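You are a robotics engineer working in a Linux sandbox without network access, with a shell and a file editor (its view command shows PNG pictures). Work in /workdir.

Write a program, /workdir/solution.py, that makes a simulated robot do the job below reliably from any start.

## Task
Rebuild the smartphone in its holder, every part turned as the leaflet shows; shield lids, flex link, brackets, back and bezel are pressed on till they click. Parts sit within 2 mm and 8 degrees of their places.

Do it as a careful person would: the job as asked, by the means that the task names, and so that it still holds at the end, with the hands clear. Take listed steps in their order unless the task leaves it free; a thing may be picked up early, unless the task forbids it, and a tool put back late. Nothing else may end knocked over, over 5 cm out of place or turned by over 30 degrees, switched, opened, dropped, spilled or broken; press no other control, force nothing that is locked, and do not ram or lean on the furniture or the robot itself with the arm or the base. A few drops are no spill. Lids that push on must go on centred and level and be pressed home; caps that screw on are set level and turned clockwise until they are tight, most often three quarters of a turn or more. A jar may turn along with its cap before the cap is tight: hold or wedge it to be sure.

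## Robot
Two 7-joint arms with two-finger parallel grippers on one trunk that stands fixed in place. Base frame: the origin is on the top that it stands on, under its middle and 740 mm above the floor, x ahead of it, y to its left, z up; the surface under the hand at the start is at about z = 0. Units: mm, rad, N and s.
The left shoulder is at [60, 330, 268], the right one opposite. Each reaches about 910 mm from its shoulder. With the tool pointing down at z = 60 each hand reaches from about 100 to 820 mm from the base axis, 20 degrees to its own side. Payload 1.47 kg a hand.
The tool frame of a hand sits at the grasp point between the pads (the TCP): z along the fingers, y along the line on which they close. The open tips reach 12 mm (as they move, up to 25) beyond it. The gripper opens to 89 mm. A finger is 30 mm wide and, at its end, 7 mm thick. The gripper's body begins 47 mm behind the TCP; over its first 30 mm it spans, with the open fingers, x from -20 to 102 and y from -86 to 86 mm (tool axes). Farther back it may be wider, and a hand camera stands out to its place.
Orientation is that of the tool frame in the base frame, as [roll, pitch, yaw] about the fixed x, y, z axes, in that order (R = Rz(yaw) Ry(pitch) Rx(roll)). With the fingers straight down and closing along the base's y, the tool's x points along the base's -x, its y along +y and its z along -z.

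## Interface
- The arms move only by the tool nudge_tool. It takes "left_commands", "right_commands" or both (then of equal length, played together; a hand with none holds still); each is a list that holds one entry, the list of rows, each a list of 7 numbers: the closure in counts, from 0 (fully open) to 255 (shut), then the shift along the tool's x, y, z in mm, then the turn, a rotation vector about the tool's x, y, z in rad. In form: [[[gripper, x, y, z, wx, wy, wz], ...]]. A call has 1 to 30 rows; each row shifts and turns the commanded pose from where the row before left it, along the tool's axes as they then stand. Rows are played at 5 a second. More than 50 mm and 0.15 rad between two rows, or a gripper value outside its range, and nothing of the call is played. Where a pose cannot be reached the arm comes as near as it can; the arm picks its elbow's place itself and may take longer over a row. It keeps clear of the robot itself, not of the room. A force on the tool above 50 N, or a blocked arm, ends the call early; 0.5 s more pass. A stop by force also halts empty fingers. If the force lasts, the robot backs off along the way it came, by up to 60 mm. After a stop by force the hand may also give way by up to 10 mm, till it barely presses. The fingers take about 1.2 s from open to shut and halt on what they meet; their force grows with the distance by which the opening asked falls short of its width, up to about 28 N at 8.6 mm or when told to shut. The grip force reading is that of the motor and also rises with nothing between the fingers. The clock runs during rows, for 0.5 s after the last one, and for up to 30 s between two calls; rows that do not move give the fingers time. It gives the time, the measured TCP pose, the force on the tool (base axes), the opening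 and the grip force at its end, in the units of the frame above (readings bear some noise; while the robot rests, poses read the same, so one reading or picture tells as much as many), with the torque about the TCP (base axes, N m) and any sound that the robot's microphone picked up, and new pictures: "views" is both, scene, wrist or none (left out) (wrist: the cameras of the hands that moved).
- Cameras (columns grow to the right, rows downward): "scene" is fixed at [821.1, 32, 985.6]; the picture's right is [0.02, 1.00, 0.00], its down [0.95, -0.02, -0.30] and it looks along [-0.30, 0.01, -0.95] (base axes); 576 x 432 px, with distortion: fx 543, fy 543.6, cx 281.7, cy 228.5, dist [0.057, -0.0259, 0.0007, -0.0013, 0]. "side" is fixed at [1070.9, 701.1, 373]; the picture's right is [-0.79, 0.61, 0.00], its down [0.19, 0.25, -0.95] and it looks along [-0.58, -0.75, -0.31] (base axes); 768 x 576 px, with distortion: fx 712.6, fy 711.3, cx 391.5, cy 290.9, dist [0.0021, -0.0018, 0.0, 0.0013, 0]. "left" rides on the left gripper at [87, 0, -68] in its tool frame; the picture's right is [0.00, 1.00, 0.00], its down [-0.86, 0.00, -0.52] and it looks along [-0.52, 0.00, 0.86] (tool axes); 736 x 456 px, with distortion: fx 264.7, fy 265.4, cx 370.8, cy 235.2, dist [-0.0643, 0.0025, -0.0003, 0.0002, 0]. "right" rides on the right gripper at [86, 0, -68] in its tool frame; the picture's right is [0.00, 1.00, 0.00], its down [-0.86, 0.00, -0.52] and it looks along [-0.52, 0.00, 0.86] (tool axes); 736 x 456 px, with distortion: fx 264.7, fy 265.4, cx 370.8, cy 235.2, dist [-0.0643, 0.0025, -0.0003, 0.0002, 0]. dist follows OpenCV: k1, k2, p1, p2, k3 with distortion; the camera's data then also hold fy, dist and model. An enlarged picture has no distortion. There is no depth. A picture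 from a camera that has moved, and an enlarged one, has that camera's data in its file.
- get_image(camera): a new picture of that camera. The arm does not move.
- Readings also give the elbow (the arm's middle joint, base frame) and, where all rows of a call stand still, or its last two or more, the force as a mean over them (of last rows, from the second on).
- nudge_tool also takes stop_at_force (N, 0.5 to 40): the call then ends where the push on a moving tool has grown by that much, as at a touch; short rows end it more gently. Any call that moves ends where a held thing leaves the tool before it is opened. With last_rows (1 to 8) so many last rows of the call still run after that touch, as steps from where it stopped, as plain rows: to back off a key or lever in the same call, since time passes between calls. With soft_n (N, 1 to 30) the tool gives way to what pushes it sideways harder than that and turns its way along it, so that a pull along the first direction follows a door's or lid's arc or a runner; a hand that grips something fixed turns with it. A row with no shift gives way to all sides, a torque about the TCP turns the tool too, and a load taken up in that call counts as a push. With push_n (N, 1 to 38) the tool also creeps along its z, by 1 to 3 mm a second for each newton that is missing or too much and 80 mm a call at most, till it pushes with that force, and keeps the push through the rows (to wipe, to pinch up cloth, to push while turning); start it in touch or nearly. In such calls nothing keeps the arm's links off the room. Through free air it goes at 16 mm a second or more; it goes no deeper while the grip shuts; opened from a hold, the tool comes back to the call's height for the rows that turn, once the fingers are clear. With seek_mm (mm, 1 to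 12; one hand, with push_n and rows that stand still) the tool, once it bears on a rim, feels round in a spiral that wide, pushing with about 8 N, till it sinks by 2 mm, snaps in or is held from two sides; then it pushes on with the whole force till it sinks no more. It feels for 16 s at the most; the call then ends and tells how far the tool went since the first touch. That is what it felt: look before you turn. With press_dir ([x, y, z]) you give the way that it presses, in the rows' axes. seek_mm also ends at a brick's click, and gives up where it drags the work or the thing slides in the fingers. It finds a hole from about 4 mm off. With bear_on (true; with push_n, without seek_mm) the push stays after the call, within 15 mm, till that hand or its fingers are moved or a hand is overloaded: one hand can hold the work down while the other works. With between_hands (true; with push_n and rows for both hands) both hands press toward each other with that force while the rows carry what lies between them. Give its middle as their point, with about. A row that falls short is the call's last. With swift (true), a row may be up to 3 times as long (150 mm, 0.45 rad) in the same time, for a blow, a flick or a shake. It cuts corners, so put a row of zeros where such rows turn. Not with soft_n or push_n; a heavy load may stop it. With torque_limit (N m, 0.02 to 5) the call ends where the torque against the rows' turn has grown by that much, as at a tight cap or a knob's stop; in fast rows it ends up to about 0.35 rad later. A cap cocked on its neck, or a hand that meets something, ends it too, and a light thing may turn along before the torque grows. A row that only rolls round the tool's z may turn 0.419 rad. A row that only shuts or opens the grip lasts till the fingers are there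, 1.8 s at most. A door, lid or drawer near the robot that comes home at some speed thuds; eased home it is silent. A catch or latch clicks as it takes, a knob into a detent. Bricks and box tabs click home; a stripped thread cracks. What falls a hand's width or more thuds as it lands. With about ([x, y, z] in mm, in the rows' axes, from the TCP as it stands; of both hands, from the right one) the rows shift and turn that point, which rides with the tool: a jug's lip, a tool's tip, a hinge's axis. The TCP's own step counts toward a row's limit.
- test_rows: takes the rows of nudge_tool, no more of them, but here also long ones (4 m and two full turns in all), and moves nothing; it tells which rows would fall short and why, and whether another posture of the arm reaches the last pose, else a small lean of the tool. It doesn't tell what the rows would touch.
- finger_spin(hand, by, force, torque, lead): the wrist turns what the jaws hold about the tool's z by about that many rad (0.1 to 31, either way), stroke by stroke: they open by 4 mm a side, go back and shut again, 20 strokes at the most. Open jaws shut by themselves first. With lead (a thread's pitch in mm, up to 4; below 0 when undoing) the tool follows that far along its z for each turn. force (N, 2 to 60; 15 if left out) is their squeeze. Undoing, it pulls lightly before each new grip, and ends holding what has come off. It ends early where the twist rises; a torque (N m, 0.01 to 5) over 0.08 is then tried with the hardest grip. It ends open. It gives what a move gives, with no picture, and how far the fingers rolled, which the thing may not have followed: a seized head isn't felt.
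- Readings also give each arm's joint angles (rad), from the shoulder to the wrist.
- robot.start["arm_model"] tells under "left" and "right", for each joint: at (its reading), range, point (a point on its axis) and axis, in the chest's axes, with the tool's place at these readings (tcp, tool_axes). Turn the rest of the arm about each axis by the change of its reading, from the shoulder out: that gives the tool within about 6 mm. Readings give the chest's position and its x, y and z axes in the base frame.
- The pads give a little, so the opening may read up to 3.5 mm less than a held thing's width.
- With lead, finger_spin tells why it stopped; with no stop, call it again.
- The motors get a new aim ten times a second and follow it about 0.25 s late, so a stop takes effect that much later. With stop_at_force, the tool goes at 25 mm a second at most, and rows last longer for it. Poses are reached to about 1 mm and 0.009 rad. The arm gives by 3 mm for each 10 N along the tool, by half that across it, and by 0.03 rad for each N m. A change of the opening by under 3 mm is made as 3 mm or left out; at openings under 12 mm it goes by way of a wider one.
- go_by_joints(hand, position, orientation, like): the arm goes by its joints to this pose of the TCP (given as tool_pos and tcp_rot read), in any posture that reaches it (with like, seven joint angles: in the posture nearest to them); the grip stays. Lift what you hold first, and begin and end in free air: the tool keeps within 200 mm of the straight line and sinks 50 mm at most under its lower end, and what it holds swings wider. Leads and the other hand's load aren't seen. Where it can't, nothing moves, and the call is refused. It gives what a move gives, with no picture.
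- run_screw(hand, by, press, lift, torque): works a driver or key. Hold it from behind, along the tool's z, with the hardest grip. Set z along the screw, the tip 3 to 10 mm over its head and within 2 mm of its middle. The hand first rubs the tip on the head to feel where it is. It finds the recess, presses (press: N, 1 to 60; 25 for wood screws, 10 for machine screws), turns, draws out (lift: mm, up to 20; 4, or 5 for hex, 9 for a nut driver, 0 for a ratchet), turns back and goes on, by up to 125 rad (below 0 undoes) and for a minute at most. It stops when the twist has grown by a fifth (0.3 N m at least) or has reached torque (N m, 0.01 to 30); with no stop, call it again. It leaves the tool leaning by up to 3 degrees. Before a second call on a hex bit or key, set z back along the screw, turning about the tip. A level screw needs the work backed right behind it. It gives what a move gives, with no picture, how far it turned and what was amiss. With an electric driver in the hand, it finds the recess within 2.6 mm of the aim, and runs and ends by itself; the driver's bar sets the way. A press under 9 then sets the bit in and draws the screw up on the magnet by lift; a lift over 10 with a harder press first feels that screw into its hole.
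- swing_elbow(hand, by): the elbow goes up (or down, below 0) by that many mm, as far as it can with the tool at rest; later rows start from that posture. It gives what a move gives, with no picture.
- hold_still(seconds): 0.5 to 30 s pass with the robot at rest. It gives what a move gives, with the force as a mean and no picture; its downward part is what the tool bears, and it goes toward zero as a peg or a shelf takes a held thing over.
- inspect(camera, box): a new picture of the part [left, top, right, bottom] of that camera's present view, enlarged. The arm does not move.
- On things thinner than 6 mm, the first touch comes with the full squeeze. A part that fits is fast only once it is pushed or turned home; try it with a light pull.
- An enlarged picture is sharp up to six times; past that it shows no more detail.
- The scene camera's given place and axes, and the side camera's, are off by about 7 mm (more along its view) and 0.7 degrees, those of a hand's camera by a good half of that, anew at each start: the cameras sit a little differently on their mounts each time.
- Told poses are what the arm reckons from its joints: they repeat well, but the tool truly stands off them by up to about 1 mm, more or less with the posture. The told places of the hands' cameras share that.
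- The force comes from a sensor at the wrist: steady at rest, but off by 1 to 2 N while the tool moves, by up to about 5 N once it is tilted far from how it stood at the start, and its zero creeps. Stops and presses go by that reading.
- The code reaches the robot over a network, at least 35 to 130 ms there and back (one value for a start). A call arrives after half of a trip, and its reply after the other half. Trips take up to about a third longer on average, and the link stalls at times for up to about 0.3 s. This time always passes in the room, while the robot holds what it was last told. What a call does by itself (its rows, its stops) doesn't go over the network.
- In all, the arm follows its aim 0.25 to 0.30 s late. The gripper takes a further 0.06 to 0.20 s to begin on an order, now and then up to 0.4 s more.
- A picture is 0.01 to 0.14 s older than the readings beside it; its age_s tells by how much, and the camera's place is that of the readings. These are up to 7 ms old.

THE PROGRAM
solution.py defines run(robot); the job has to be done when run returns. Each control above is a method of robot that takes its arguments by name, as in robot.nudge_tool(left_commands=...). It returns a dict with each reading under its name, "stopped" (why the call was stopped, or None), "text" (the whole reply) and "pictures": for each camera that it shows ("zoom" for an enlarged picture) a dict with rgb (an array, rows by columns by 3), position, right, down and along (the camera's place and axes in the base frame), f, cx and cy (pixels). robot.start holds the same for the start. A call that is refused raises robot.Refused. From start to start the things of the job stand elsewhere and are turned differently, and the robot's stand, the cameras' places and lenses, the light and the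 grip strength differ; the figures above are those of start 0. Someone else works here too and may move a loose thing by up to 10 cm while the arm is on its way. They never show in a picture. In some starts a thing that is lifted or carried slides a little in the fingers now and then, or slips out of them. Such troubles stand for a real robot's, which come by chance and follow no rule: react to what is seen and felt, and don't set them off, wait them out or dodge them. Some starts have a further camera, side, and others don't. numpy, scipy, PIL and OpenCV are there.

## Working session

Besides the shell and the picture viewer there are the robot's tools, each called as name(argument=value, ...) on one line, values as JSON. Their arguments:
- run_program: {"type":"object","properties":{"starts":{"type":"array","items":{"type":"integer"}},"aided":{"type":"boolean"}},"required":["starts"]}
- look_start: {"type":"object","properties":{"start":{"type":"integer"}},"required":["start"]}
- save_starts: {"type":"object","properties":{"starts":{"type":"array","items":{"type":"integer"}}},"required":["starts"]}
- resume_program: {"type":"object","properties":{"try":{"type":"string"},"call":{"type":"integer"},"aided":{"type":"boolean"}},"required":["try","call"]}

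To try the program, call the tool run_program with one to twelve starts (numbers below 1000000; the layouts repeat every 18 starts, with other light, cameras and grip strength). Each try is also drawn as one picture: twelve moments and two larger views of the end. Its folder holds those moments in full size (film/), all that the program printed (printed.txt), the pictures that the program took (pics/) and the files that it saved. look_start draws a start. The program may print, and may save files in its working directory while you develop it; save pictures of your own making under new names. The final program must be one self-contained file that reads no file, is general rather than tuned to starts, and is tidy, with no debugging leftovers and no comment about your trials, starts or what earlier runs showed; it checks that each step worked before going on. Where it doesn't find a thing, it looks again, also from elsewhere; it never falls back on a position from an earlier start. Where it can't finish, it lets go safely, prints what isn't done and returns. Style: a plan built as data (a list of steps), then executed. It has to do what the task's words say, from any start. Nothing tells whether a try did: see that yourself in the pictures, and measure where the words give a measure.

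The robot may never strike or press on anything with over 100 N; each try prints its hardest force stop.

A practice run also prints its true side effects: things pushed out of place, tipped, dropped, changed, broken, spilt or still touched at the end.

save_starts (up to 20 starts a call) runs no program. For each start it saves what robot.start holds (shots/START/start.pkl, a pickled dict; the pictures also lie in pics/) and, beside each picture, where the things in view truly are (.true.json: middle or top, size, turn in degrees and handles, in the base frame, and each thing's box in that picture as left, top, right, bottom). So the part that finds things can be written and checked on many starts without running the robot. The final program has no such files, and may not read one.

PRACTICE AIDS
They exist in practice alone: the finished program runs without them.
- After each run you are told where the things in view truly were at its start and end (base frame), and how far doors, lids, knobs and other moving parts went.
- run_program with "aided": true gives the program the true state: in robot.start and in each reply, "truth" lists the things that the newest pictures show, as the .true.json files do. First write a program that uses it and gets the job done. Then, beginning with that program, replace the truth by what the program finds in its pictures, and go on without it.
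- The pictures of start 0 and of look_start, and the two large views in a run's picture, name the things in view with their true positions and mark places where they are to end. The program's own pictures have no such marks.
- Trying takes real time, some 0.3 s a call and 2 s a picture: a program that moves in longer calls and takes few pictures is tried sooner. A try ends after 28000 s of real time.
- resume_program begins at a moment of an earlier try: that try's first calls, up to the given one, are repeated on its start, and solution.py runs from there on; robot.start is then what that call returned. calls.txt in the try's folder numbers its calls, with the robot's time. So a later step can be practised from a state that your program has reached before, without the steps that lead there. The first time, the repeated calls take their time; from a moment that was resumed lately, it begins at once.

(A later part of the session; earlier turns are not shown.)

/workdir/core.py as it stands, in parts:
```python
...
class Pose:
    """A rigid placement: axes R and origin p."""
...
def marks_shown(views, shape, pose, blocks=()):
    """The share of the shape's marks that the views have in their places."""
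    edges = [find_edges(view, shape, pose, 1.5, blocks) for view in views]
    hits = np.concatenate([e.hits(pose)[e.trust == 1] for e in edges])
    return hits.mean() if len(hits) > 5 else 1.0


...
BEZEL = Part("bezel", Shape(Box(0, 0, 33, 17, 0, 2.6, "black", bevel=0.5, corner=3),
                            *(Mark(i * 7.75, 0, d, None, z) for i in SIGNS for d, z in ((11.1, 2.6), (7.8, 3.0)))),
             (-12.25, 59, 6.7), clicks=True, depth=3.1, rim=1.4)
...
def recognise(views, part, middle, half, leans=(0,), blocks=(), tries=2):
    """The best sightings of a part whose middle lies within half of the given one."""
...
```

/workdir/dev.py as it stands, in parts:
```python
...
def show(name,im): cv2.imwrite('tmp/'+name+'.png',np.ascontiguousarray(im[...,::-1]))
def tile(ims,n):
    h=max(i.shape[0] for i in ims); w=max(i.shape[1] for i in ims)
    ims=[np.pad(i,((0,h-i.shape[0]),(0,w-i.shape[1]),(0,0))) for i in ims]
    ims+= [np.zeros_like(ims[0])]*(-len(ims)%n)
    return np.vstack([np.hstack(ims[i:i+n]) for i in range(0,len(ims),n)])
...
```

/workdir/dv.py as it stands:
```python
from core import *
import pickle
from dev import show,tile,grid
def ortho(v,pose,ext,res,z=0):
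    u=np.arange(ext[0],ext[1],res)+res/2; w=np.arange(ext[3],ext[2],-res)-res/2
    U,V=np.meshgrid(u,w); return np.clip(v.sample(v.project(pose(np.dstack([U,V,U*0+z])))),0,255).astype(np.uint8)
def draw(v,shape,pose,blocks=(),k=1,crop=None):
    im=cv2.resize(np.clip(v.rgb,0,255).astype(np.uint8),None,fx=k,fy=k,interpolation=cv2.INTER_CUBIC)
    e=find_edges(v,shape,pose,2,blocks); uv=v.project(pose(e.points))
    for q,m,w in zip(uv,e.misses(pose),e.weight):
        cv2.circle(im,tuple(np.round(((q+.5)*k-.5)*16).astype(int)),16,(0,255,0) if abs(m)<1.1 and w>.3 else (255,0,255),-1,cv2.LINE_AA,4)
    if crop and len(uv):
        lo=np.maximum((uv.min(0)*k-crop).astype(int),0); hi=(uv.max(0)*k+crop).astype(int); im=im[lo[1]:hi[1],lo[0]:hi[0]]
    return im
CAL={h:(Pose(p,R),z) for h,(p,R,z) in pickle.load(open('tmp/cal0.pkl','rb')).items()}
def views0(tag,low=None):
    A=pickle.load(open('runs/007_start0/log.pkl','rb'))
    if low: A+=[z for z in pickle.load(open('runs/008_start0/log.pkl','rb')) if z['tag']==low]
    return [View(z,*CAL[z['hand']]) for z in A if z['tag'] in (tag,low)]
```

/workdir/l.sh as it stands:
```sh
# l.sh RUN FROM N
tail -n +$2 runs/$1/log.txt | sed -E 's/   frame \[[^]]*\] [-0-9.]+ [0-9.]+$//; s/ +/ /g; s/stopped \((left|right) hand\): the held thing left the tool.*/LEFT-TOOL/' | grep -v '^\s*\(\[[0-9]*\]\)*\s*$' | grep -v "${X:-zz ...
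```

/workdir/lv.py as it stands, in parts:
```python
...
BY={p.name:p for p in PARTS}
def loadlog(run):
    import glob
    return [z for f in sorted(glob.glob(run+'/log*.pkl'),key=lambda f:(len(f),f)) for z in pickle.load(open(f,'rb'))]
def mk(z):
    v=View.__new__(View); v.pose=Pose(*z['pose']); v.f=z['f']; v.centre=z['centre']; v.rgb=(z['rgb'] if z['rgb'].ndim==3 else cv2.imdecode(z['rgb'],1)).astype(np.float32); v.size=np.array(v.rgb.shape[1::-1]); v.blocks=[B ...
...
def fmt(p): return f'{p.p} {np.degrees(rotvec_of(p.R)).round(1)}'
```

```bash
cd /workdir && W=260 sh l.sh 040_start15 832 40; echo; W=260 sh l.sh 040_start2 829 24; cat src/c_parts.py | sed -n 1,166p
```

```text
== bezel 1817.4
[280][281] close bezel [595.57 429.54 13.41] []
[282] close bezel [595.57 429.54 13.41] [('bezel', ([595.26, 429.64, 14.58]), 179, (0.66), 0.0)]
 choose left costs [0.52] 0.42 w 33.0 tool [ 0.05 10.19 -21.26] [ 0.3 -0.5 90. ] seat False lift 0.0 0.0 tips True
[283][284] refit [-0.16 -0.11 -0. ] 1.0
 touch True 0.68 [-0.3 -0.3 3.6]
 depth error 0.25
 shut 32.8 17.9 [ 0.3 -0.3 1. ]
 aside 8.51 [560.28 484.33 29.74] [101.1 -67.8 73. ] [-37.19 90.67 0. ]
 jump cost 6.3 [([ 0.01, 0.52, -0.59, 1.79, 0.9 , 1.66, -1.47]), ([-0.06, 1.04, -0.9 , 1.71, 1.62, 2.03, -2.64])] [560.28 484.33 75.07]
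 TEXT 1855.1 the left upper arm leant on something, up to 19 N
 TEXT 1856.6 the left upper arm leant on something, up to 24 N
 TEXT 1858.5 the left upper arm leant on something, up to 21 N
 down True [-0.18 0.47 -0.84] [-0.7 0.1 4. ] [-0.14 1.09 -0.77 1.66 1.59 1.95 -2.69]
 swept None
== bezel 1866.3
 jump cost 9.2 [([ 0.8 , 0.16, -1.2 , 2.09, 0.17, 1. , -0.13])] [504.82 495.11 186.81]
[285]comb [548.87 513.87 4.58] [(([541., 533., 5.]), 178, 0.98, 0.0), (([552., 536., 5.]), 99, 0.82, 0.0), (([541., 533., 5.]), 0, 0.4, (0.0)), (([541., 533., 5.]), 0, 0.4, (0.0)), (([553., 537., 4.]), 84, 0.36, 0.0)]
[286][287] close bezel [541.19 532.65 5.07] []
[288] close bezel [541.19 532.65 5.07] [('bezel', ([541.05, 532.49, 5.75]), 179, (0.83), 0.0)]
 choose left costs [0.62] 0.44 w 33.0 tool [ 0.16 9.81 -21.33] [-0.7 0.1 90. ] seat False lift 0.0 0.0 tips True
[289][290] refit [ 0.2 0.44 -0. ] 0.93
 touch True 0.55 [-0.1 -0.6 3.7]
 depth error -0.55
 TEXT 1904.5 stopped in row 1 (left hand): the force on the tool passed its limit at 50 N (the readings are from after the stop); the commanded pose is now the measured one
 shut 31.3 0.1 [0.9 0.1 4.4]
SETBACK the fingers lost it
== bezel 1909.3
[291][292][293] close bezel [541.05 532.49 5.75] [('bezel', ([541.57, 533.07, 5.61]), 180, (0.8), (0.05))]
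 choose left costs [0.61] 0.43 w 33.0 tool [ -0.07 9.9 -20.85] [-0.1 0.4 90. ] seat False lift 0.0 0.0 tips True
[294][295] refit [ 0.03 0.2 -0. ] 0.98
 touch True 0.5 [-1. 0.9 3.5]
 depth error -1.04
 shut 32.8 15.0 [-0.4 -0.3 3.9]
 TEXT 1940.8 stopped in row 3 (left hand): the held thing left the tool; the commanded pose is now the measured one
SETBACK the fingers lost it
== bezel 1944.6
[296][297][298] close bezel [541.57 533.07 5.61] [('bezel', ([538.75, 531.96, 5.76]), 179, (0.76), (0.1))]
 choose left costs [3.87] 1.46 w 17.0 tool [ 10. 0.35 -20.72] [ 0.9 -0. 0. ] seat False lift 0.0 0.0 tips True
[299][300] refit [ 0.01 0. -0. ] 0.93

== bezel 1928.0
[297][298] close bezel [596.55 431.44 10.68] [('bezel', ([595.2 , 445.35, 14.37]), 0, (0.38), (0.0))]
[299] close bezel [596.55 431.44 10.68] [('bezel', ([595.19, 429.96, 14.49]), 179, (0.74), 0.0)]
 choose left costs [0.53] 0.44 w 33.0 tool [ 0.15 10.47 -21.11] [ 0.6 -1.2 90. ] seat False lift 0.0 0.0 tips True
[300][301] refit [ 0.17 -0.25 -0. ] 0.98
 touch True 0.19 [ 0.6 -0.3 1.4]
 depth error 0.16
 shut 32.8 17.7 [ 1.4 0.1 -1.3]
 aside 8.9 [559.74 503.25 28.72] [-94.7 -73.4 -68.4] [-24.44 -94.9 0. ]
 down True [-0.04 0.25 0.78] [1.4 0.9 1.3] [ 0.33 0.69 -0.29 2.1 -1.52 1.04 2.75]
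 swept None
== bezel 1976.8
[302]comb [551.7 473.8 3.91] [(([551., 473., 2.]), 0, 0.97, (0.0)), (([551., 473., 2.]), 0, 0.97, (0.0)), (([551., 473., 2.]), 0, 0.97, (0.0)), (([552., 473., 4.]), 7, 0.97, (0.0)), (([552., 473., 4.]), 10, 0.97, (0.0))]
[303][304] close bezel [551.32 473.29 2.43] [('bezel', ([551.51, 473.3 , 4.66]), 0, (0.79), (0.0))]
 choose left costs [0.09, -2.91] 1.9 w 17 tool [ 0. 0. 24.46] [180. -0. 0.] seat True lift 1.9 -inf tips False
[305][306] refit [-0.6 0.17 0. ] 1.0
 touch True 0.74 [0.8 0. 1.3]
 depth error -0.38
[307] refit [ 0.76 -0.18 -0. ] 0.94
 shut 17.2 16.2 [1. 0.1 2. ]
 held [-0.14 0.08 0. ] [ 0.17 0.29 -0.18] 0.95 17.2
[308] held [ 0.05 -0.04 0. ] [-0. -0.1 0.06] 0.84 17.2
[310] steer 0.09 [-0. 0. -5.] [0. 0. 0.] 
 resight [ 0.26 0.13 -0. ]


# ---------------------------------------------------------------- the phone, as the leaflet shows it
# Places are in the frame's axes: x to the right, y to the top end, z up from the frame's face.

POCKET_DEPTH, PLAY, BOARD_TOP, GUIDE_HEIGHT = 2.2, 0.25, 3.4, 2.1
FRAME_HEIGHT, STAND_HEIGHT = 26.0, 9.0
SIGNS = (-1, 1)


@dataclass(eq=False)
class Part:
    """A part and how it goes in."""
    name: str
    shape: Shape
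    seat: tuple
    turns: int = 2                  # ways round that look alike
    clicks: bool = False
    tippy: bool = False             # a finger that meets it may flip it out of its seat
    tall: bool = False              # it can be taken again from the rim of its seat
    depth: float = 3.5              # how far the finger tips reach down its sides
    rim: float = POCKET_DEPTH       # height of the walls that guide it
    sides: tuple = (0, 1, 2, 3)     # quarter turns of the hand in which it may be taken
    spots: tuple = ((0, 0),)        # where it is pressed
    bodies: list = None             # what the fingers may take
    base: "Part" = None             # the loose part that bears its guides
    top: float = None               # height at which it is pressed
    foot: tuple = None              # what goes between the walls

    def __post_init__(self):
        self.bodies = self.bodies or self.shape.boxes[:1]
        self.foot = self.foot or (self.bodies[0].w, self.bodies[0].h)
        self.top = self.top or self.shape.size[2]

    def seats(self):
        return [flat(*self.seat, 2 * np.pi * k / self.turns) for k in range(self.turns)]

    @property
    def large(self):
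        return self.shape.radius > 20

    @cached_property
    def solid(self):
        """Points on those of its edges that the fingers may squeeze."""
        shape = self.shape
        points = (shape.point + shape.bevel[:, None] * (shape.face_a + shape.face_b))[~shape.is_mark]
        gaps = np.min([body.placed(Pose()).distance(points) for body in self.bodies], axis=0)
        return points[gaps < (3 if len(self.bodies) == 1 else 0.01)]

    def corners(self):
        return np.array([(i * self.foot[0] / 2, j * self.foot[1] / 2, 0) for i in SIGNS for j in SIGNS])

    def misfit(self, pose, goal):
        """The largest sideways error of a corner of its foot."""
        return np.abs(goal.inv(pose(self.corners())) - self.corners())[:, :2].max()

    def offset(self, pose):
        """How far a corner of its foot is from its place, given its pose in the frame's axes; height counts less."""
        errors = (seat.inv(pose(self.corners())) - self.corners() for seat in self.seats())
        return min(np.abs(error * (1, 1, 0.65)).max() for error in errors)


def guide(x, y, w, h, z, height=GUIDE_HEIGHT, colour=None):
    return Box(x, y, w, h, z, z + height, colour, outline=False)


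def corner_guides(x, y, w, h, z, height=GUIDE_HEIGHT, colour=None):
    return [piece for i in SIGNS for j in SIGNS for piece in (
        guide(x + i * (w / 2 + 1), y + j * (h / 2 - 0.6), 1.4, 4.4, z, height, colour),
        guide(x + i * (w / 2 - 0.6), y + j * (h / 2 + 1), 4.4, 1.4, z, height, colour))]


def socket(y):
    return [Mark(0, y, 10.05, 2.6, BOARD_TOP + 0.1, "gold"),
            *(guide(i * 6.5, y, 1.4, 7, BOARD_TOP, colour="black") for i in SIGNS)]


def module(name, x, y, w, h, height, colour, *marks):
    shape = Shape(Box(0, 0, w, h, 0, height, colour, bevel=0.85), *marks)
    return Part(name, shape, (x, y, -POCKET_DEPTH), turns=4 if w == h else 2, tippy=True, tall=True)


def lens(diameter):
    return [Box(0, 0, 0.8 * diameter, 0.8 * diameter, 5.2, 6.75, outline=False),
            Mark(0, 0, diameter, None, 6.75, "black", proud=1.55), Mark(0, 0, 0.48 * diameter, None, 6.8, "blue")]


def board(name, x, y, w, h, rim, colour, *pieces):
    shape = Shape(Box(0, 0, w + 2 * rim, h + 2 * rim, POCKET_DEPTH, BOARD_TOP, colour, bevel=0.3, corner=1.3),
                  Box(0, 0, w, h, 0, POCKET_DEPTH, outline=False), *pieces)
    return Part(name, shape, (x, y, -POCKET_DEPTH), turns=1, depth=3.0, sides=(1, 3), foot=(w, h))


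def lid(name, x, w, h, colour):
    shape = Shape(Box(0, 0, w, h, 0, 3, colour, bevel=0.6),
                  *(Mark(i * (w / 2 - 3), j * (h / 2 - 3), 1.2, None, 3.05) for i in SIGNS for j in SIGNS))
    return Part(name, shape, (x, 39, BOARD_TOP - POCKET_DEPTH), clicks=True, depth=3.1, base=MAIN_BOARD)


def bracket(name, y, h, colour):
    shape = Shape(Box(0, 0, 59.4, h, 4.4, 5.4, colour, bevel=0.2),
                  *(Box(i * 28.7, 0, 2, h, 0, 4.4, colour, bevel=0.2) for i in SIGNS))
    return Part(name, shape, (0, y, 0), clicks=True, tall=True, sides=(1, 3), bodies=[Box(0, 0, 59.4, h, 0, 5.4)])


EARPIECE = module("earpiece", 20.5, 59, 12, 9, 5, "white", Mark(0, 0, 8.05, 5.05, 5.1, "black"))
FRONT_CAMERA = module("front camera", 8, 59, 8, 10, 6, "black", Mark(0, 0, 5.05, 6.05, 6.1, "copper"))
WIDE_CAMERA = module("wide camera", -4.5, 59, 12, 12, 5.2, "gold", *lens(8.5))
MAIN_CAMERA = module("main camera", -20, 59, 14, 14, 5.2, "silver", *lens(10.6))
CHARGING_BOARD = board("charging board", 0, -57, 20, 14, 1, "blue", *socket(4),
                       Box(0, -5.5, 8.9, 6.9, BOARD_TOP, 6, "silver", bevel=0.9))
JACK = module("headphone jack", 19, -57, 9, 16, 5.7, "blue", Mark(0, 0, 3.05, 12.05, 5.8, "gold"))
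RINGER = module("ringer", -20, -57, 13, 16, 5.7, "black", Mark(0, 0, 9.05, 11.05, 5.8, "silver"))
VIBRATOR = module("vibration unit", 23, -35, 10, 13, 5, "silver", Mark(0, 0, 10, 3.05, 5.1, "red", "+y-y"))
ANTENNA = module("antenna", 23, -14.5, 8, 20, 5, "purple", Mark(0, 0, 2.05, 16.05, 5.1, "gold"))
FINGERPRINT = module("fingerprint sensor", 23, 6, 11, 11, 5.4, "gold", Mark(0, 0, 8, None, 5.5, "black"))
MAIN_BOARD = board("main board", 0, 34, 50, 26, 2, "green", *socket(-10.5),
                   Mark(-13, 5, 14.05, 9.05, BOARD_TOP + 0.1, "black"),
                   Mark(14, 5, 9.05, 7.05, BOARD_TOP + 0.1, "black"),
                   *corner_guides(-13, 5, 20, 13, BOARD_TOP, colour="gold"),
                   *corner_guides(14, 5, 15, 11, BOARD_TOP, colour="gold"))
BATTERY = Part("battery", Shape(Box(0, 0, 42, 60, 0, 5, "black", bevel=0.8), Mark(0, 26.5, 42, 7, 5.1, "gold", "-y")),
               (-6, -15, -1.8), turns=1, rim=1.8)
PLUGS = [Box(0, i * 38.25, 11, 7, 0, 3, "black", bevel=0.4) for i in SIGNS]
FLEX = Part("flex link", Shape(*PLUGS, *(Mark(0, plug.y, 9.05, 5.05, 3.1, "silver") for plug in PLUGS),
                               Box(0, 0, 9, 69.5, 2.6, 2.9, "copper")),
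            (0, -14.75, BOARD_TOP - POCKET_DEPTH), clicks=True, depth=3.3, sides=(1, 3),
            spots=((0, 0), (0, 38.25), (0, -38.25)), bodies=PLUGS, foot=(11, 83.5))
SMALL_LID = lid("small shield lid", 14, 15, 11, "copper")
LARGE_LID = lid("large shield lid", -13, 20, 13, "silver")
BLACK_BRACKET = bracket("black bracket", -54, 13.7, "black")
SILVER_BRACKET = bracket("silver bracket", 23.8, 8.6, "silver")
BACK = Part("back", Shape(Box(0, 0, 64, 140, 0, 6.7, "teal", bevel=0.5, corner=2.5),
                          Mark(-20, 59, 11, None, 6.75, "black"), Mark(-4.5, 59, 8.9, None, 6.75, "black"),
                          Mark(23, 6, 9, None, 6.75), *corner_guides(-12.25, 59, 33, 17, 6.7, 1.4), trust=0.1),
            (0, 0, 0), turns=1, clicks=True, tall=True, depth=5, top=6.7)
BEZEL = Part("bezel", Shape(Box(0, 0, 33, 17, 0, 2.6, "black", bevel=0.5, corner=3),
                            *(Mark(i * 7.75, 0, d, None, z) for i in SIGNS for d, z in ((11.1, 2.6), (7.8, 3.0)))),
             (-12.25, 59, 6.7), clicks=True, depth=3.1, rim=1.4)

LEAFLET = [
    (EARPIECE, FRONT_CAMERA, WIDE_CAMERA, MAIN_CAMERA),
    (CHARGING_BOARD, JACK, RINGER),
    (VIBRATOR, ANTENNA, FINGERPRINT),
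    (MAIN_BOARD,),
    (BATTERY,),
    (SMALL_LID, LARGE_LID, FLEX),
    (BLACK_BRACKET, SILVER_BRACKET),
    (BACK,),
    (BEZEL,),
]
PARTS = [part for panel in LEAFLET for part in panel]

FRAME = Shape(
    Box(0, 0, 64, 140, -6, 0, outline=False),
    Box(0, 0, 110, 190, -26, -14, bevel=0.85, corner=6),
    *(Box(0, i * 76, 39, 12, -14, -1, outline=False) for i in SIGNS),
    Box(0, -91, 16, 18, -14, 2, outline=False),
    *(guide(i * 30, y, 1.4, 4, 0) for i in SIGNS for y in (48, -43)),
    *(guide(i * 12, j * 68, 3.2, 1.4, 0) for i in SIGNS for j in SIGNS),
    *(Mark(*p.seat[:2], p.foot[0] + 2 * PLAY, p.foot[1] + 2 * PLAY, 0) for p in PARTS if not p.clicks),
    step=1.5)
HOLDER = Shape(*FRAME.pieces, Mark(0, 0, 68, 144, 0), step=2)

SHEET = Shape(Box(0, 0, 420, 297, 0, 0.1, outline=False), Mark(0, 0, 420, 297, 0), step=8)
SHEET_LEAN = Pose(10 * Z, turn(np.pi / 2 * Z) @ turn(1.035 * X)) @ Pose((0, 148.5, 0))
```

```bash
cd /workdir && cat src/e_sight.py; cat tmp/t_marks.py; cat lv.py; cat tmp/v1.py
```

```text
# ---------------------------------------------------------------- finding things in pictures

def edge_field(image, floor):
    """The direction of the edges at each pixel, as the doubled angle's cosine and sine; faint ones count for less."""
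    gx, gy = (cv2.Sobel(image, cv2.CV_32F, *d, scale=1 / 8) for d in ((1, 0), (0, 1)))
    tensor = cv2.GaussianBlur(np.dstack([np.sum(gy * gy - gx * gx, 2), -np.sum(2 * gx * gy, 2)]), (0, 0), 0.6)
    return tensor / (np.linalg.norm(tensor, axis=2, keepdims=True) + floor)


def doubled(direction):
    angle = 2 * np.arctan2(direction[..., 1], direction[..., 0])
    return np.stack([np.cos(angle), np.sin(angle)], -1)


class Plan:
    """A piece of a view, redrawn as seen from above on the level of its middle."""

    def __init__(self, view, middle, half, pitch):
        self.view, self.middle, self.pitch = view, np.array(middle, float), pitch
        self.count = (np.broadcast_to(half, 2) / pitch).astype(int)
        x, y = np.meshgrid(*((np.arange(-2 * n, 2 * n + 2) - 0.5) * pitch / 2 for n in self.count))
        pixels = view.project(self.middle + np.dstack([x, y, 0 * x]))
        image = cv2.resize(np.sqrt(view.sample(pixels) + 10), None, fx=0.5, fy=0.5, interpolation=cv2.INTER_AREA)
        self.image = cv2.GaussianBlur(image, (0, 0), 0.6)
        self.seen = view.inside(pixels[::2, ::2]) & ~view.hidden(pixels[::2, ::2])
        self.field = edge_field(self.image, 0.06) * self.seen[..., None]

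    def place(self, cell):
        return self.middle + np.array([*(cell - self.count) * self.pitch, 0])

    def match(self, shape, pose):
        """How well the edges of the shape, turned and raised as in pose, suit each place of the plan."""
        pose = pose.moved((self.middle - pose(shape.middle)) * (1, 1, 0))
        eye = self.view.pose.p
        index, points, _ = shape.contour(pose.inv(eye))
        ends = [pose(points + t * shape.along[index]) for t in (0, 0.1)]
        a, b = (eye + (e - eye) * (self.middle[2] - eye[2]) / (e[:, 2:] - eye[2]) for e in ends)
        cells = np.round((a - self.middle)[:, :2] / self.pitch).astype(int)
        half = np.abs(cells).max(0)
        kernel = np.zeros((2 * half[1] + 1, 2 * half[0] + 1, 2), np.float32)
        np.add.at(kernel, tuple((cells + half).T[::-1]), doubled(b - a) / len(a))
        padded = cv2.copyMakeBorder(self.field, half[1], half[1], half[0], half[0], cv2.BORDER_CONSTANT)
        return cv2.matchTemplate(padded, kernel, cv2.TM_CCORR), pose

    def search(self, shape, poses, keep=2):
        """The best matches among the poses, each shifted anywhere in the plan, as (score, pose)."""
        found = []
        for pose in poses:
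            scores, pose = self.match(shape, pose)
            for _ in range(keep):
                _, score, _, cell = cv2.minMaxLoc(scores)
                found.append((score, pose.moved(self.place(cell) - self.middle)))
                cv2.circle(scores, cell, 5, -1, -1)
        return sorted(found, key=lambda item: -item[0])

    def shows(self, colour):
        return np.sum(likeness(colour, self.image[self.seen] ** 2 - 10) > 0.5) > 10

    def spots(self):
        """Places where edges of several directions lie close together, as round a small thing."""
        field = edge_field(self.image, 0.4) * self.seen[..., None]
        mass = cv2.GaussianBlur(np.linalg.norm(field, axis=2), (0, 0), 6.5)
        mass -= np.linalg.norm(cv2.GaussianBlur(field, (0, 0), 6.5), axis=2)
        peaks = (mass > 0.1) & (mass == cv2.dilate(mass, np.ones((9, 9))))
        return [self.place(cell[::-1]) for cell in np.argwhere(peaks)]

    def bare(self, step):
        """Places on the bare mat, each with its distance from the nearest edge of anything."""
        mat = likeness("white", self.image.reshape(-1, 3) ** 2 - 10).reshape(self.seen.shape) > 0.4
        plain = mat & self.seen & (np.linalg.norm(edge_field(self.image, 0.4), axis=2) < 0.15)
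        room = cv2.distanceTransform(np.pad(plain, 1).astype(np.uint8), cv2.DIST_L2, 5)[1:-1, 1:-1] * self.pitch
        cells = step * np.argwhere(room[::step, ::step] > 18)
        return [(self.place(cell[::-1]), room[tuple(cell)]) for cell in cells]

    def clutter(self, own):
        """A map (0 or 1) of the things with sharp edges, other than the block own; shadows are too soft to count."""
        eye, corners = self.view.pose.p, own.corners()
        shadow = eye + (corners - eye) * (self.middle[2] - eye[2]) / (corners[:, 2:] - eye[2])
        outline = cv2.convexHull(np.round((shadow - self.middle)[:, :2] / self.pitch + self.count).astype(np.int32))
        fine, coarse = (cv2.GaussianBlur(self.image.mean(2), (0, 0), mm / self.pitch) for mm in (0.4, 1))
        edges = ((np.abs(fine - coarse) > 0.16) & self.seen).astype(np.uint8)
        cv2.fillConvexPoly(edges, outline, 0)
        cv2.polylines(edges, [outline], True, 0, int(6 / self.pitch))
        edges = cv2.morphologyEx(edges, cv2.MORPH_OPEN, np.ones((2, 2)))
        return cv2.morphologyEx(edges, cv2.MORPH_CLOSE, np.ones((int(7 / self.pitch) + 1,) * 2))

    def sample(self, chart, points):
        cells = np.round((points - self.middle)[:, :2] / self.pitch + self.count).astype(int)
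        return chart[tuple(np.clip(cells, 0, 2 * self.count).T[::-1])]


@dataclass(eq=False)
class Sighting:
    """Where a part seems to lie, and how well (0 to 1) the pictures bear that out."""
    part: Part
    pose: Pose
    score: float

    @property
    def middle(self):
        return self.pose(self.part.shape.middle)

    def covers(self, place, margin=2.0):
        bounds = self.part.shape.bounds(self.pose)
        return np.all(np.abs(bounds.pose.inv((*place[:2], self.middle[2]))) < np.maximum(bounds.half + margin, 1))

    def rivals(self, other):
        return apart(self.middle, other.middle) < 7 or self.covers(other.middle) or other.covers(self.middle)


def sort_out(sightings):
    """The best sighting of each part, with no two of them in one place."""
    chosen = {}
    for sighting in sorted(sightings, key=lambda s: -s.score):
        if sighting.part not in chosen and not any(map(sighting.rivals, chosen.values())):
            chosen[sighting.part] = sighting
    return chosen


def attitudes(part, step, leans):
    """The turns in which a part may lie, tipped by each of the leans."""
    axes = {1: (X, Y, -X, -Y), 2: (X, Y), 4: (X,)}[part.turns]
    for lean in leans:
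        level = lean in (0, np.pi)
        for axis in axes[:1] if level else axes:
            for yaw in spread(2 * np.pi / (part.turns if level else 1), step):
                yield turn(yaw * Z) @ turn(lean * axis)


def best_depth(views, shape, pose):
    """Slide a pose along the first view's line of sight to where the other views see it too."""
    sight = views[0].pose.p - pose(shape.middle)
    poses = [pose.moved(sight * rise / sight[2]) for rise in np.arange(-14, 14.1, 0.7)]

    def support(view, q):
        index, points, _ = shape.contour(pose.inv(view.pose.p))
        a, b = (view.project(q(points + t * shape.along[index])) for t in (0, 0.1))
        field = cv2.remap(view.field, a[None].astype(np.float32), None, cv2.INTER_LINEAR)[0]
        return np.mean(np.sum(field * doubled(b - a), 1))

    return max(poses, key=lambda q: sum(support(view, q) for view in views[1:]))


def recognise(views, part, middle, half, leans=(0,), blocks=(), tries=2):
    """The best sightings of a part whose middle lies within half of the given one."""
    shape = part.shape
    pitch = float(np.clip(shape.radius / 28, 0.4, 2))
    plan = Plan(views[0], middle + shape.size[2] / 2 * Z, np.add(half, shape.radius), pitch)
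    if not all(plan.shows(piece.colour) for piece in shape.pieces[:1 if any(leans) else 3] if any(HUES.get(piece.colour, ()))):
        return []
    turns = attitudes(part, min(2.6 * pitch / shape.radius, 0.2), leans)
    matches = plan.search(shape, [Pose(middle - R @ shape.middle, R) for R in turns])
    matches = [(score * colour_score(views[:1], shape, pose), pose) for score, pose in matches[:15 * tries]]
    starts, found = [], []
    for score, pose in sorted(matches, key=lambda item: -item[0]):
        if score > 0.15 and len(starts) < tries and all(
                np.linalg.norm(pose.p - q.p) + shape.radius * np.linalg.norm(pose.R - q.R) > 8 * pitch for q in starts):
            starts.append(pose)
    for pose in starts:
        lean = 0.2 if any(leans) else 0.005
        pose = best_depth(views, shape, pose) if views[1:] else pose
        pose, score = fit(views, shape, pose, (3, 3, 3, lean, lean, 0.2), blocks=blocks)
        shown = max(view.sees(pose(shape.point), blocks, 0).mean() for view in views)
        found.append(Sighting(part, pose, score * min(1, shown / 0.55) * colour_score(views, shape, pose, blocks) ** 0.7))
    return sorted(found, key=lambda sighting: -sighting.score)


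def search_near(view, shape, pose, within, pitch=0.4):
    """The pose, shifted sideways by up to within to where the view shows the shape best."""
    level = pose(shape.middle) + shape.size[2] / 2 * Z
    return Plan(view, level, shape.radius + within, pitch).search(shape, [pose], 1)[0]


def find_sheet(view):
    """The leaflet, which leans back between the robot and the mat."""
    shifts = np.array([(x, y, 0) for x in range(220, 400, 6) for y in range(-360, 361, 6)])
    found = []
    for yaw in np.arange(-0.3, 0.31, 0.025):
        pose = flat(0, 0, 0, yaw) @ SHEET_LEAN
        a, b = (view.project(pose(SHEET.point + t * SHEET.along) + shifts[:, None]) for t in (0, 1))
        field = cv2.remap(view.field, a.astype(np.float32), None, cv2.INTER_LINEAR)
        scores = np.sum(field * doubled(b - a), 2).mean(1)
        found.append((scores.max(), pose.moved(shifts[scores.argmax()])))
    return fit([view], SHEET, max(found, key=lambda item: item[0])[1], (10, 10, 3, 0.01, 0.01, 0.05))


def find_frame_near(view, guess, riders=()):
    """The frame's pose as one view has it, whose camera may be a centimetre off its told place."""
    found = [Plan(view, guess.p + dz * Z, 130, 1.0).search(HOLDER, [guess.moved(dz * Z)], 1)[0]
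             for dz in range(-12, 13, 3)]
    tries = sorted(found, key=lambda item: -item[0])[:3]
    return max((fit([view], FRAME, pose, (5, 5, 5, 0.02, 0.02, 0.05), (8, 5, 3, 2, 1.5), riders=riders)
                for _, pose in tries), key=lambda item: item[1])


def solve_camera(arm, frame, edges):
    """Set where the hand's camera truly sits from views of the frame's edges; gives the frame's pose."""
    def misses(x):
        for e in edges:
            e.view.correct(arm.camera @ Pose(x[6:9], turn(x[9:12])), 1 + x[12])
        return np.concatenate([e.misses(frame.moved(x[:3] + own, x[3:6]))
                               for e, own in zip(edges, x[13:].reshape(-1, 3))])

    x = np.zeros(13 + 3 * len(edges))
    for scale in (5, 2, 0.5, 0.3):
        x = solve(misses, x, np.concatenate([e.weight * e.trust for e in edges]),
                  lambda y: np.r_[y[6:9] / 10, y[12] / 0.003, y[13:] / 0.1], scale)
    arm.camera, arm.zoom = arm.camera @ Pose(x[6:9], turn(x[9:12])), 1 + x[12]
    return frame.moved(x[:3], x[3:6])
from lv import *
import glob,collections
out=collections.defaultdict(list)
for r in sys.argv[1:]:
    A=pickle.load(open(r,'rb')); groups=[]
    for i,z in enumerate(A):
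        if z['tag']=='close':
            if groups and groups[-1][-1]==i-1 and np.allclose(A[i-1]['P'][0],z['P'][0]): groups[-1].append(i)
            else: groups.append([i])
    for g in groups[:45]:
        z=A[g[0]]; part=BY[z['part']]
        if not part.shape.marks or len(g)<2: continue
        V=[mk(A[i]) for i in g]; place=Pose(*z['P'])(part.shape.middle)
        up=recognise(V,part,place,14,(0,))[:1]
        if not up: continue
        s=up[0]; m=marks_shown(V,part.shape,s.pose)
        t=next((A[i]['truth'] for i in g if 'truth' in A[i]),None)
        near=t and apart(t['centre'],s.middle)<5
        if s.score>.72 and m>.6: out[part.name].append(round(m,2)); continue
        dn=recognise(V,part,place,14,(np.pi,))[:1]
        print(r[5:-8],g[0],part.name,'up',round(s.score,2),'marks',round(m,2),'down',[round(d.score,2) for d in dn],'truth',t and (t['tilt'] if near else 'elsewhere'),flush=True)
print({k:(len(v),min(v)) for k,v in out.items()})
from dv import *
import sys
BY={p.name:p for p in PARTS}
def loadlog(run):
    import glob
    return [z for f in sorted(glob.glob(run+'/log*.pkl'),key=lambda f:(len(f),f)) for z in pickle.load(open(f,'rb'))]
def mk(z):
    v=View.__new__(View); v.pose=Pose(*z['pose']); v.f=z['f']; v.centre=z['centre']; v.rgb=(z['rgb'] if z['rgb'].ndim==3 else cv2.imdecode(z['rgb'],1)).astype(np.float32); v.size=np.array(v.rgb.shape[1::-1]); v.blocks=[Block(Pose(p,R),h) for p,R,h in z.get('blocks',[])]; v.tool=Pose(*z['tool']); return v
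def sheet(run,sel,n=4,fx=.6,name='a',over=True,gamma=.7):
    A=loadlog(run); ims=[]
    for i,z in enumerate(A):
        if not sel(i,z): continue
        v=mk(z); im=draw(v,BY[z['part']].shape,Pose(*z['P'])) if over and 'P' in z else v.rgb
        im=(255*(im/255)**gamma).astype(np.uint8); cv2.putText(im,f"{i} {z['tag']} {z.get('part','')}",(5,25),0,.9,(255,0,0),2); ims.append(im)
    show(name,cv2.resize(tile(ims,n),None,fx=fx,fy=fx,interpolation=cv2.INTER_AREA))
np.set_printoptions(precision=2,suppress=True,linewidth=200)
def fmt(p): return f'{p.p} {np.degrees(rotvec_of(p.R)).round(1)}'
from lv import *
def grasp_img(z,gamma=.7):
    v=mk(z); im=draw(v,BY[z['part']].shape,Pose(*z['P'])); im=np.ascontiguousarray((255*(np.clip(im,0,255)/255)**gamma).astype(np.uint8))
    G=Pose(*z['G']); w=z['w']
    for s in(-1,1):
        q=G([(x,s*(w/2+y),tip_length(w)) for x,y in((-16,0),(16,0),(16,9.5 if w else 5.7),(-16,9.5 if w else 5.7))]); cv2.polylines(im,[v.project(q).astype(np.int32)],True,(255,0,255),1)
    return im
if __name__=='__main__':
    ims=[]
    for a in sys.argv[1:]:
        r,*idx=a.split(':'); A=loadlog(f'runs/{r}')
        for i in idx:
            z=A[int(i)]
            if z['tag']=='clutter': im=grasp_img(z)
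            else:
                v=mk(z); im=draw(v,BY[z['part']].shape,Pose(*z['P'])) if 'P' in z and 'part' in z and z['tag']!='close' else v.rgb
                im=(255*(np.clip(im,0,255)/255)**.7).astype(np.uint8)
            im=np.ascontiguousarray(im); cv2.putText(im,f"{r[-7:]} {i} {z['tag']} {z.get('part','')}",(5,25),0,.8,(255,0,0),2); ims.append(im)
    n=2 if len(ims)<=4 else 3
    show('a',cv2.resize(tile(ims,n),None,fx=1 if n==2 else .72,fy=1 if n==2 else .72,interpolation=cv2.INTER_AREA))
```

```bash
cd /workdir && cat src/b_model.py
```

```text
# ---------------------------------------------------------------- shapes and their edges

@dataclass
class Box:
    """A solid piece of a thing; bevel is the radius of its edges, corner that of its outline."""
    x: float
    y: float
    w: float
    h: float
    z0: float
    z1: float
    colour: str = None
    bevel: float = 0.0
    corner: float = 0.0
    outline: bool = True

    def placed(self, pose):
        return block(pose, (self.x - self.w / 2, self.y - self.h / 2, self.z0),
                     (self.x + self.w / 2, self.y + self.h / 2, self.z1))


@dataclass
class Mark:
    """A patch on top of a thing: a rectangle, or a disc of diameter w where h is None; a disc may stand proud."""
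    x: float
    y: float
    w: float
    h: float
    z: float
    colour: str = None
    sides: str = "+x-x+y-y"
    proud: float = 0.0

    def holds(self, points, margin):
        d = np.abs(points[:, :2] - (self.x, self.y))
        if self.h is None:
            return np.hypot(*d.T) < self.w / 2 + margin
        return np.all(d < np.array([self.w, self.h]) / 2 + margin, axis=1)


def spread(length, step):
    count = max(2, int(round(length / step)))
    return ((np.arange(count) + 0.5) / count - 0.5) * length


class Shape:
    """The edges and colours by which a thing is recognised. Its origin is the middle of its underside."""

    def __init__(self, *pieces, step=None, trust=0.4):
        """trust is how much its outline counts against the edges of its marks."""
        self.boxes = [p for p in pieces if isinstance(p, Box)]
        self.marks = [p for p in pieces if isinstance(p, Mark)]
        lo = np.min([(b.x - b.w / 2, b.y - b.h / 2, b.z0) for b in self.boxes], axis=0)
        hi = np.max([(b.x + b.w / 2, b.y + b.h / 2, b.z1) for b in self.boxes], axis=0)
        self.size, self.middle = hi - lo, (hi + lo) / 2
        self.radius = np.hypot(*self.size[:2]) / 2
        step = step or float(np.clip(self.radius / 14, 0.7, 2.0))
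        rows = []
        for index, piece in enumerate(pieces):
            edges = self._box_edges if isinstance(piece, Box) else self._mark_edges
            rows += [np.hstack([*row, index]) for row in edges(piece, step)]
        rows = np.array(rows)
        self.point, self.along, self.face_a, self.face_b = (rows[:, i:i + 3] for i in (0, 3, 6, 9))
        self.bevel, self.is_mark, self.piece = rows[:, 12], rows[:, 13] > 0, rows[:, 14].astype(int)
        self.pieces, self.trust = pieces, trust
        self.opaque = [(pieces.index(box), own) for box, own in zip(self.boxes, self.blocks(Pose()))
                       if len(self.boxes) > 1 and (box.outline or box.colour)]
        rows = np.array([np.hstack([*row, index]) for index, piece in enumerate(pieces) if piece.colour
                         for row in self._surface(piece, 1.5 * step)]).reshape(-1, 7)
        for index, mark in enumerate(pieces):
            if isinstance(mark, Mark):
                rows = rows[~(mark.holds(rows, 0.4) & (rows[:, 5] > 0) & (rows[:, 6] < index))]
        self.dot, self.facing, self.owner = rows[:, :3], rows[:, 3:6], rows[:, 6].astype(int)

    @staticmethod
    def _surface(piece, step):
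        if isinstance(piece, Mark):
            dots = np.array([(piece.x + x, piece.y + y, piece.z) for x in spread(piece.w - 0.8, step)
                             for y in spread((piece.h or piece.w) - 0.8, step)])
            return [(dot, Z) for dot in dots[piece.holds(dots, -0.4)]]
        middle = np.array([piece.x, piece.y, (piece.z0 + piece.z1) / 2])
        size = np.array([piece.w, piece.h, piece.z1 - piece.z0])
        return [(middle + sign * size * out / 2 + a * np.roll(out, 1) + b * np.roll(out, 2), sign * out)
                for out in np.eye(3) for sign in (-1, 1)
                for a in spread(0.85 * size @ np.roll(out, 1), step) for b in spread(0.85 * size @ np.roll(out, 2), step)]

    @staticmethod
    def _box_edges(box, step):
        if not box.outline:
            return
        middle = np.array([box.x, box.y, (box.z0 + box.z1) / 2])
        half = np.array([box.w, box.h, box.z1 - box.z0]) / 2
        corner = max(box.corner, box.bevel)
        for k, (i, j) in enumerate(((1, 2), (0, 2), (0, 1))):
            radius, end = (corner, box.bevel) if k == 2 else (box.bevel, corner)
            length = 2 * (half[k] - end) - 0.6
            if length < 1.0:
                continue
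            for si, sj in itertools.product((-1, 1), repeat=2):
                a, b, along = si * np.eye(3)[i], sj * np.eye(3)[j], np.eye(3)[k]
                base = middle + a * (half[i] - radius) + b * (half[j] - radius)
                for t in spread(length, step):
                    yield base + t * along, along, a, b, radius, 0

    @staticmethod
    def _mark_edges(mark, step):
        middle = np.array([mark.x, mark.y, mark.z])
        if mark.h is None:
            for angle in spread(2 * np.pi, min(2 * step / mark.w, 1.0)):
                out = np.array([np.cos(angle), np.sin(angle), 0])
                yield middle + out * mark.w / 2, np.cross(Z, out), Z, out, 0, not mark.proud
                if mark.proud:
                    yield middle + out * mark.w / 2 - mark.proud * Z, np.cross(Z, out), -Z, out, 0, 0
            return
        for name, out, depth, length in (("+x", X, mark.w, mark.h), ("-x", -X, mark.w, mark.h),
                                         ("+y", Y, mark.h, mark.w), ("-y", -Y, mark.h, mark.w)):
            if name in mark.sides:
                for t in spread(length - min(1.0, length / 3), step):
                    yield middle + out * depth / 2 + t * np.cross(Z, out), np.cross(Z, out), Z, out, 0, 1

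    def bounds(self, pose):
        return Block(pose @ Pose(self.middle), self.size / 2)

    def blocks(self, pose):
        return [box.placed(pose) for box in self.boxes]

    def contour(self, eye):
        """Index, place and outward direction of the edge points that show from an eye in the shape's axes."""
        sight = unit(eye - self.point)
        a, b = np.sum(sight * self.face_a, 1), np.sum(sight * self.face_b, 1)
        shown = np.where(self.is_mark, a > 0.2, a * b < 0)
        out = unit(np.cross(self.along, sight))
        out *= np.sign(np.sum(out * (self.face_b + self.face_a * ~self.is_mark[:, None]), 1))[:, None]
        points = self.point + out * self.bevel[:, None]
        index = np.flatnonzero(shown & self._clear(points + 0.3 * (sight + out), self.piece, eye))
        return index, points[index], out[index]

    def _clear(self, points, owners, eye):
        clear = np.ones(len(points), bool)
        for index, own in self.opaque:
            clear &= ~own.crossed(points, eye, -0.1) | (owners == index)
        return clear

    def colours(self, view, pose, blocks=()):
        """For each coloured piece that shows: the name of its colour, and the colours that the view has there."""
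        eye = pose.inv(view.pose.p)
        shown = (np.sum(unit(eye - self.dot) * self.facing, 1) > 0.3) & self._clear(self.dot, self.owner, eye)
        shown &= view.sees(pose(self.dot), blocks)
        return [(self.pieces[index].colour, view.sample(view.project(pose(self.dot[shown & (self.owner == index)]))))
                for index in np.unique(self.owner[shown])]


@dataclass
class Edges:
    """Edge points of a shape and where a view shows them."""
    view: View
    trust: np.ndarray
    points: np.ndarray
    normals: np.ndarray
    found: np.ndarray
    weight: np.ndarray

    def misses(self, pose):
        return np.sum((self.view.project(pose(self.points)) - self.found) * self.normals, 1)

    def hits(self, pose):
        return self.weight * (np.abs(self.misses(pose)) < 0.8 + 0.12 * self.view.pixels_per_mm(pose.p))


def find_edges(view, shape, pose, reach, blocks=()):
    """Look across every visible edge of the shape, up to reach pixels away, for the step in colour."""
    index, points, out = shape.contour(pose.inv(view.pose.p))
    seen = view.sees(pose(points), blocks)
    index, points, out = index[seen], points[seen], out[seen]
    pixels = view.project(pose(points))
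    if not len(index):
        return Edges(view, np.zeros(0), points, pixels, pixels, np.zeros(0))
    along = unit(view.project(pose(points + 0.1 * shape.along[index])) - pixels)
    normals = along[:, ::-1] * (1, -1)
    normals *= np.sign(np.sum((view.project(pose(points + out)) - pixels) * normals, 1))[:, None]
    t = np.arange(-np.ceil(reach) - 1.5, np.ceil(reach) + 1.6, 0.5)
    line = pixels[:, None] + normals[:, None] * t[:, None]
    profile = sum(view.sample(line + k * along[:, None]) for k in (-2, -1, 0, 1, 2)) / 5
    slope = np.linalg.norm(profile[:, 3:] - profile[:, :-3], axis=2)
    t = (t[3:] + t[:-3]) / 2
    left, peak, right = slope[:, :-2], slope[:, 1:-1], slope[:, 2:]
    merit = np.where((peak >= left) & (peak >= right), np.sqrt(peak) * np.exp(-0.5 * (t[1:-1] / reach) ** 2), 0)
    row, k = np.arange(len(index)), merit.argmax(1)
    left, peak, right = left[row, k], peak[row, k], right[row, k]
    shift = t[1:-1][k] + 0.5 * np.clip(0.5 * (left - right) / np.minimum(left - 2 * peak + right, -1e-6), -1, 1)
    weight = np.clip((peak - 3) / 9, 0, 1) * (merit[row, k] > 0)
    trust = np.where(shape.is_mark[index], 1, shape.trust)
    return Edges(view, trust, points, normals, pixels + normals * shift[:, None], weight)


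def solve(misses, x, weight, prior, scale, rounds=2):
    """Robust least squares: misses(x) in pixels, with prior(x) in standard deviations."""
    for _ in range(rounds):
        def both(y):
            return np.concatenate([misses(y), prior(y)])
        r = both(x)
        J = np.column_stack([(both(x + 1e-5 * e) - r) / 1e-5 for e in np.eye(len(x))])
        step, w = np.zeros(len(x)), np.ones(len(r))
        for _ in range(5):
            w[:len(weight)] = weight / (1 + ((r + J @ step)[:len(weight)] / scale) ** 2) / scale ** 2 / 4
            step = -np.linalg.solve(J.T @ (J * w[:, None]) + 1e-9 * np.eye(len(x)), J.T @ (w * r))
        x = x + step
    return x


def fit(views, shape, pose, slack=(3, 3, 3, 0.1, 0.1, 0.2), reaches=(6, 3, 2, 1.5), blocks=(), riders=()):
    """The pose at which the shape's edges match the views, and the share of them that do.

    slack tells how far (mm, rad, outer axes) the answer may stray from the given pose;
    riders are further shapes, each with its place on the first.
    """
    members = [(shape, Pose()), *riders]
    middle = Pose(shape.middle)

    def placed(x):
        return (pose @ middle).moved(x[:3], x[3:]) @ middle.inv

    def misses(x):
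        whole = placed(x)
        return np.concatenate([e.misses(whole @ place) for e, place in edges])

    x = np.zeros(6)
    for reach in reaches:
        solids = [member.blocks(placed(x) @ place) for member, place in members]
        edges = [(find_edges(view, member, placed(x) @ place, reach,
                             [*blocks, *(b for other in solids if other is not own for b in other)]), place)
                 for view in views for (member, place), own in zip(members, solids)]
        weight = np.concatenate([e.weight * e.trust for e, _ in edges])
        if len(weight) < 8:
            return pose, 0.0
        x = solve(misses, x, weight, lambda y: y / slack, reach / 3, rounds=1)
    return placed(x), float(np.concatenate([e.hits(placed(x) @ place) for e, place in edges]).mean())


def marks_shown(views, shape, pose, blocks=()):
    """The share of the shape's marks that the views have in their places."""
    edges = [find_edges(view, shape, pose, 1.5, blocks) for view in views]
    hits = np.concatenate([e.hits(pose)[e.trust == 1] for e in edges])
    return hits.mean() if len(hits) > 5 else 1.0


NEUTRAL = np.array([-0.06, 0.02])
HUES = {"black": (0, 0), "silver": (0, 0), "white": (0, 0), "gold": (0.17, -0.72), "copper": (0.43, -0.62),
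        "red": (0.9, 0), "purple": (0.2, 0.42), "blue": (-0.28, 0.4), "teal": (-0.8, 0), "green": (-0.4, -0.16)}


def likeness(name, rgb):
    """How well (0 to 1) colours suit their name; glare may wash a colour out."""
    hue, light = np.array(HUES[name]), rgb.max(1)
    tint = np.log((rgb[:, ::2] + 8) / (rgb[:, 1:2] + 8)) - NEUTRAL
    strength = np.clip(tint @ hue / (hue @ hue + 1e-9), np.interp(light, (190, 245), (0.5, 0)), 1.8)
    suits = np.exp(-0.5 * np.sum((tint - strength[:, None] * hue) ** 2, 1) / (0.16 + 0.1 * strength * np.linalg.norm(hue)) ** 2)
    if name == "black":
        return suits * np.interp(light, (120, 190), (1, 0))
    return suits * (1 if hue.any() else np.interp(light, (50, 100), (0, 1)))


def colour_score(views, shape, pose, blocks=()):
    """How well the views show the shape's colours in their places; small pieces count for more than their size."""
    pieces = [likeness(*piece) for view in views for piece in shape.colours(view, pose, blocks)]
    weights = np.sqrt([len(piece) for piece in pieces])
    return float(weights @ [piece.mean() for piece in pieces] / weights.sum()) if pieces else 0.0
```

```bash
cd /workdir && cat > tmp/t_marks2.py <<'E'
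from lv import *
import glob,collections
names=sys.argv[1].split(',')
for r in sorted(glob.glob('runs/'+sys.argv[2])):
    A=loadlog(r); groups=[]
    for i,z in enumerate(A):
        if z['tag']=='close' and z['part'] in names:
            if groups and groups[-1][-1]==i-1 and np.allclose(A[i-1]['P'][0],z['P'][0]): groups[-1].append(i)
            else: groups.append([i])
    for g in groups[:int(sys.argv[3])]:
        z=A[g[0]]; part=BY[z['part']]
        if len(g)<2: continue
        V=[mk(A[i]) for i in g]; place=Pose(*z['P'])(part.shape.middle)
        up=recognise(V,part,place,14,(0,))[:1]
        dn=recognise(V,part,place,14,(np.pi,))[:1]
        t=next((A[i]['truth'] for i in g if 'truth' in A[i]),None)
        m=up and [round(marks_shown([v],part.shape,up[0].pose),2) for v in V]
        print(r[5:],g,part.name,place,'up',[round(s.score,2) for s in up],'marks',m,'down',[round(d.score,2) for d in dn],'truth',t and t['tilt'],flush=True)
E
python tmp/t_marks2.py bezel '040_*' 3
```

```text
040_start1 [374, 375] bezel [596.8  330.24  10.98] up [0.78] marks [np.float32(0.73), np.float32(1.0)] down [0.78] truth None
040_start1 [381, 382, 383] bezel [577.76 221.01   2.53] up [0.34] marks [np.float32(0.46), np.float32(0.51), np.float32(0.4)] down [0.68] truth None
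040_start1 [387, 388, 389] bezel [577.77 220.68   5.82] up [0.86] marks [np.float32(0.84), np.float32(0.95), np.float32(1.0)] down [0.8] truth None
040_start12 [344, 345, 346] bezel [546.09 380.99  12.87] up [0.78] marks [np.float32(0.74), np.float32(1.0), np.float32(0.84)] down [0.75] truth None
040_start13 [327, 328, 329] bezel [596.36 329.63  11.14] up [0.37] marks [np.float32(0.26), np.float32(0.49), np.float32(0.48)] down [0.73] truth None
040_start13 [333, 334] bezel [579.27 412.94   4.84] up [0.81] marks [np.float32(0.81), np.float32(0.95)] down [0.8] truth None
040_start13 [340, 341, 342] bezel [561.65 260.63   3.64] up [0.77] marks [np.float32(0.86), np.float32(0.97), np.float32(0.71)] down [0.78] truth None
040_start15 [280, 281, 282] bezel [595.57 429.54  13.41] up [0.38] marks [np.float32(0.45), np.float32(0.41), np.float32(0.42)] down [0.74] truth None
040_start15 [286, 287, 288] bezel [541.19 532.65   5.07] up [0.36] marks [np.float32(0.04), np.float32(0.0), np.float32(0.0)] down [0.91] truth None
040_start15 [291, 292, 293] bezel [541.05 532.49   5.75] up [0.34] marks [np.float32(0.03), np.float32(0.0), np.float32(0.0)] down [0.87] truth None
040_start2 [297, 298, 299] bezel [596.55 431.44  10.68] up [0.39] marks [np.float32(0.45), np.float32(0.51), np.float32(0.44)] down [0.82] truth None
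040_start2 [303, 304] bezel [551.32 473.29   2.43] up [0.79] marks [np.float32(0.8), np.float32(1.0)] down [0.81] truth None
040_start7 [419, 420, 421] bezel [596.42 431.29  12.18] up [0.37] marks [np.float32(0.45), np.float32(0.37), np.float32(0.4)] down [0.46] truth None
040_start7 [428, 429, 430] bezel [594.39 416.2   12.19] up [0.35] marks [np.float32(0.41), np.float32(0.32), np.float32(0.23)] down [0.47] truth None
040_start7 [431, 432, 433] bezel [ 267.69 -522.44   15.25] up [] marks [] down [] truth None
040_start9 [436, 437, 438] bezel [594.94 330.49  13.72] up [0.35] marks [np.float32(0.34), np.float32(0.49), np.float32(0.43)] down [0.74] truth None
040_start9 [442, 443] bezel [579.05  92.47   3.93] up [0.71] marks [np.float32(0.66), np.float32(1.0)] down [0.77] truth None
040_start9 [449, 450, 451] bezel [442.25 -10.27  33.14] up [0.05] marks [np.float32(0.01), np.float32(0.0), np.float32(0.0)] down [0.17] truth None
```

```bash
cd /workdir && cat > tmp/t_b.py <<'E'
from lv import *
ims=[]
for r,g in (('040_start15',(280,281,282)),('040_start12',(344,345,346)),('040_start7',(419,420,421))):
    A=loadlog('runs/'+r); V=[mk(A[i]) for i in g]; z=A[g[0]]; part=BEZEL; place=Pose(*z['P'])(part.shape.middle)
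    up=recognise(V,part,place,14,(0,)); dn=recognise(V,part,place,14,(np.pi,))
    print(r,[(fmt(s.pose),round(s.score,2)) for s in up+dn])
    for v in V:
        im=draw(v,part.shape,up[0].pose); ims.append((255*(np.clip(im,0,255)/255)**.6).astype(np.uint8))
show('a',cv2.resize(tile(ims,3),None,fx=.72,fy=.72,interpolation=cv2.INTER_AREA))
E
PYTHONPATH=$PYTHONPATH:. python tmp/t_b.py
```

```text
040_start15 [('[595.37 444.96  13.54] [  0.   -0.  -90.3]', 0.38), ('[595.37 444.97  13.55] [-0.  -0.  89.7]', 0.38), ('[595.25 429.64  15.88] [127.2 127.    0.7]', 0.74), ('[595.28 441.61  15.89] [-126.9  127.2   -1. ]', 0.47)]
040_start12 [('[545.07 379.92  13.66] [ -0.1  -0.1 -90. ]', 0.78), ('[545.07 379.92  13.66] [-0.1  0.1 90. ]', 0.78), ('[545.06 379.91  16.33] [126.9 126.9   0.5]', 0.75), ('[545.06 379.91  16.33] [-127.1  127.1   -0.8]', 0.75)]
040_start7 [('[594.11 415.11   8.67] [-0.   0.  74.2]', 0.37), ('[593.72 414.84   7.11] [-0.  -0.  69.6]', 0.3), ('[594.12 414.98  11.68] [-141.4 -104.7  -11.1]', 0.46), ('[594.18 414.63   7.7 ] [144.7 105.2   4.9]', 0.43)]
```

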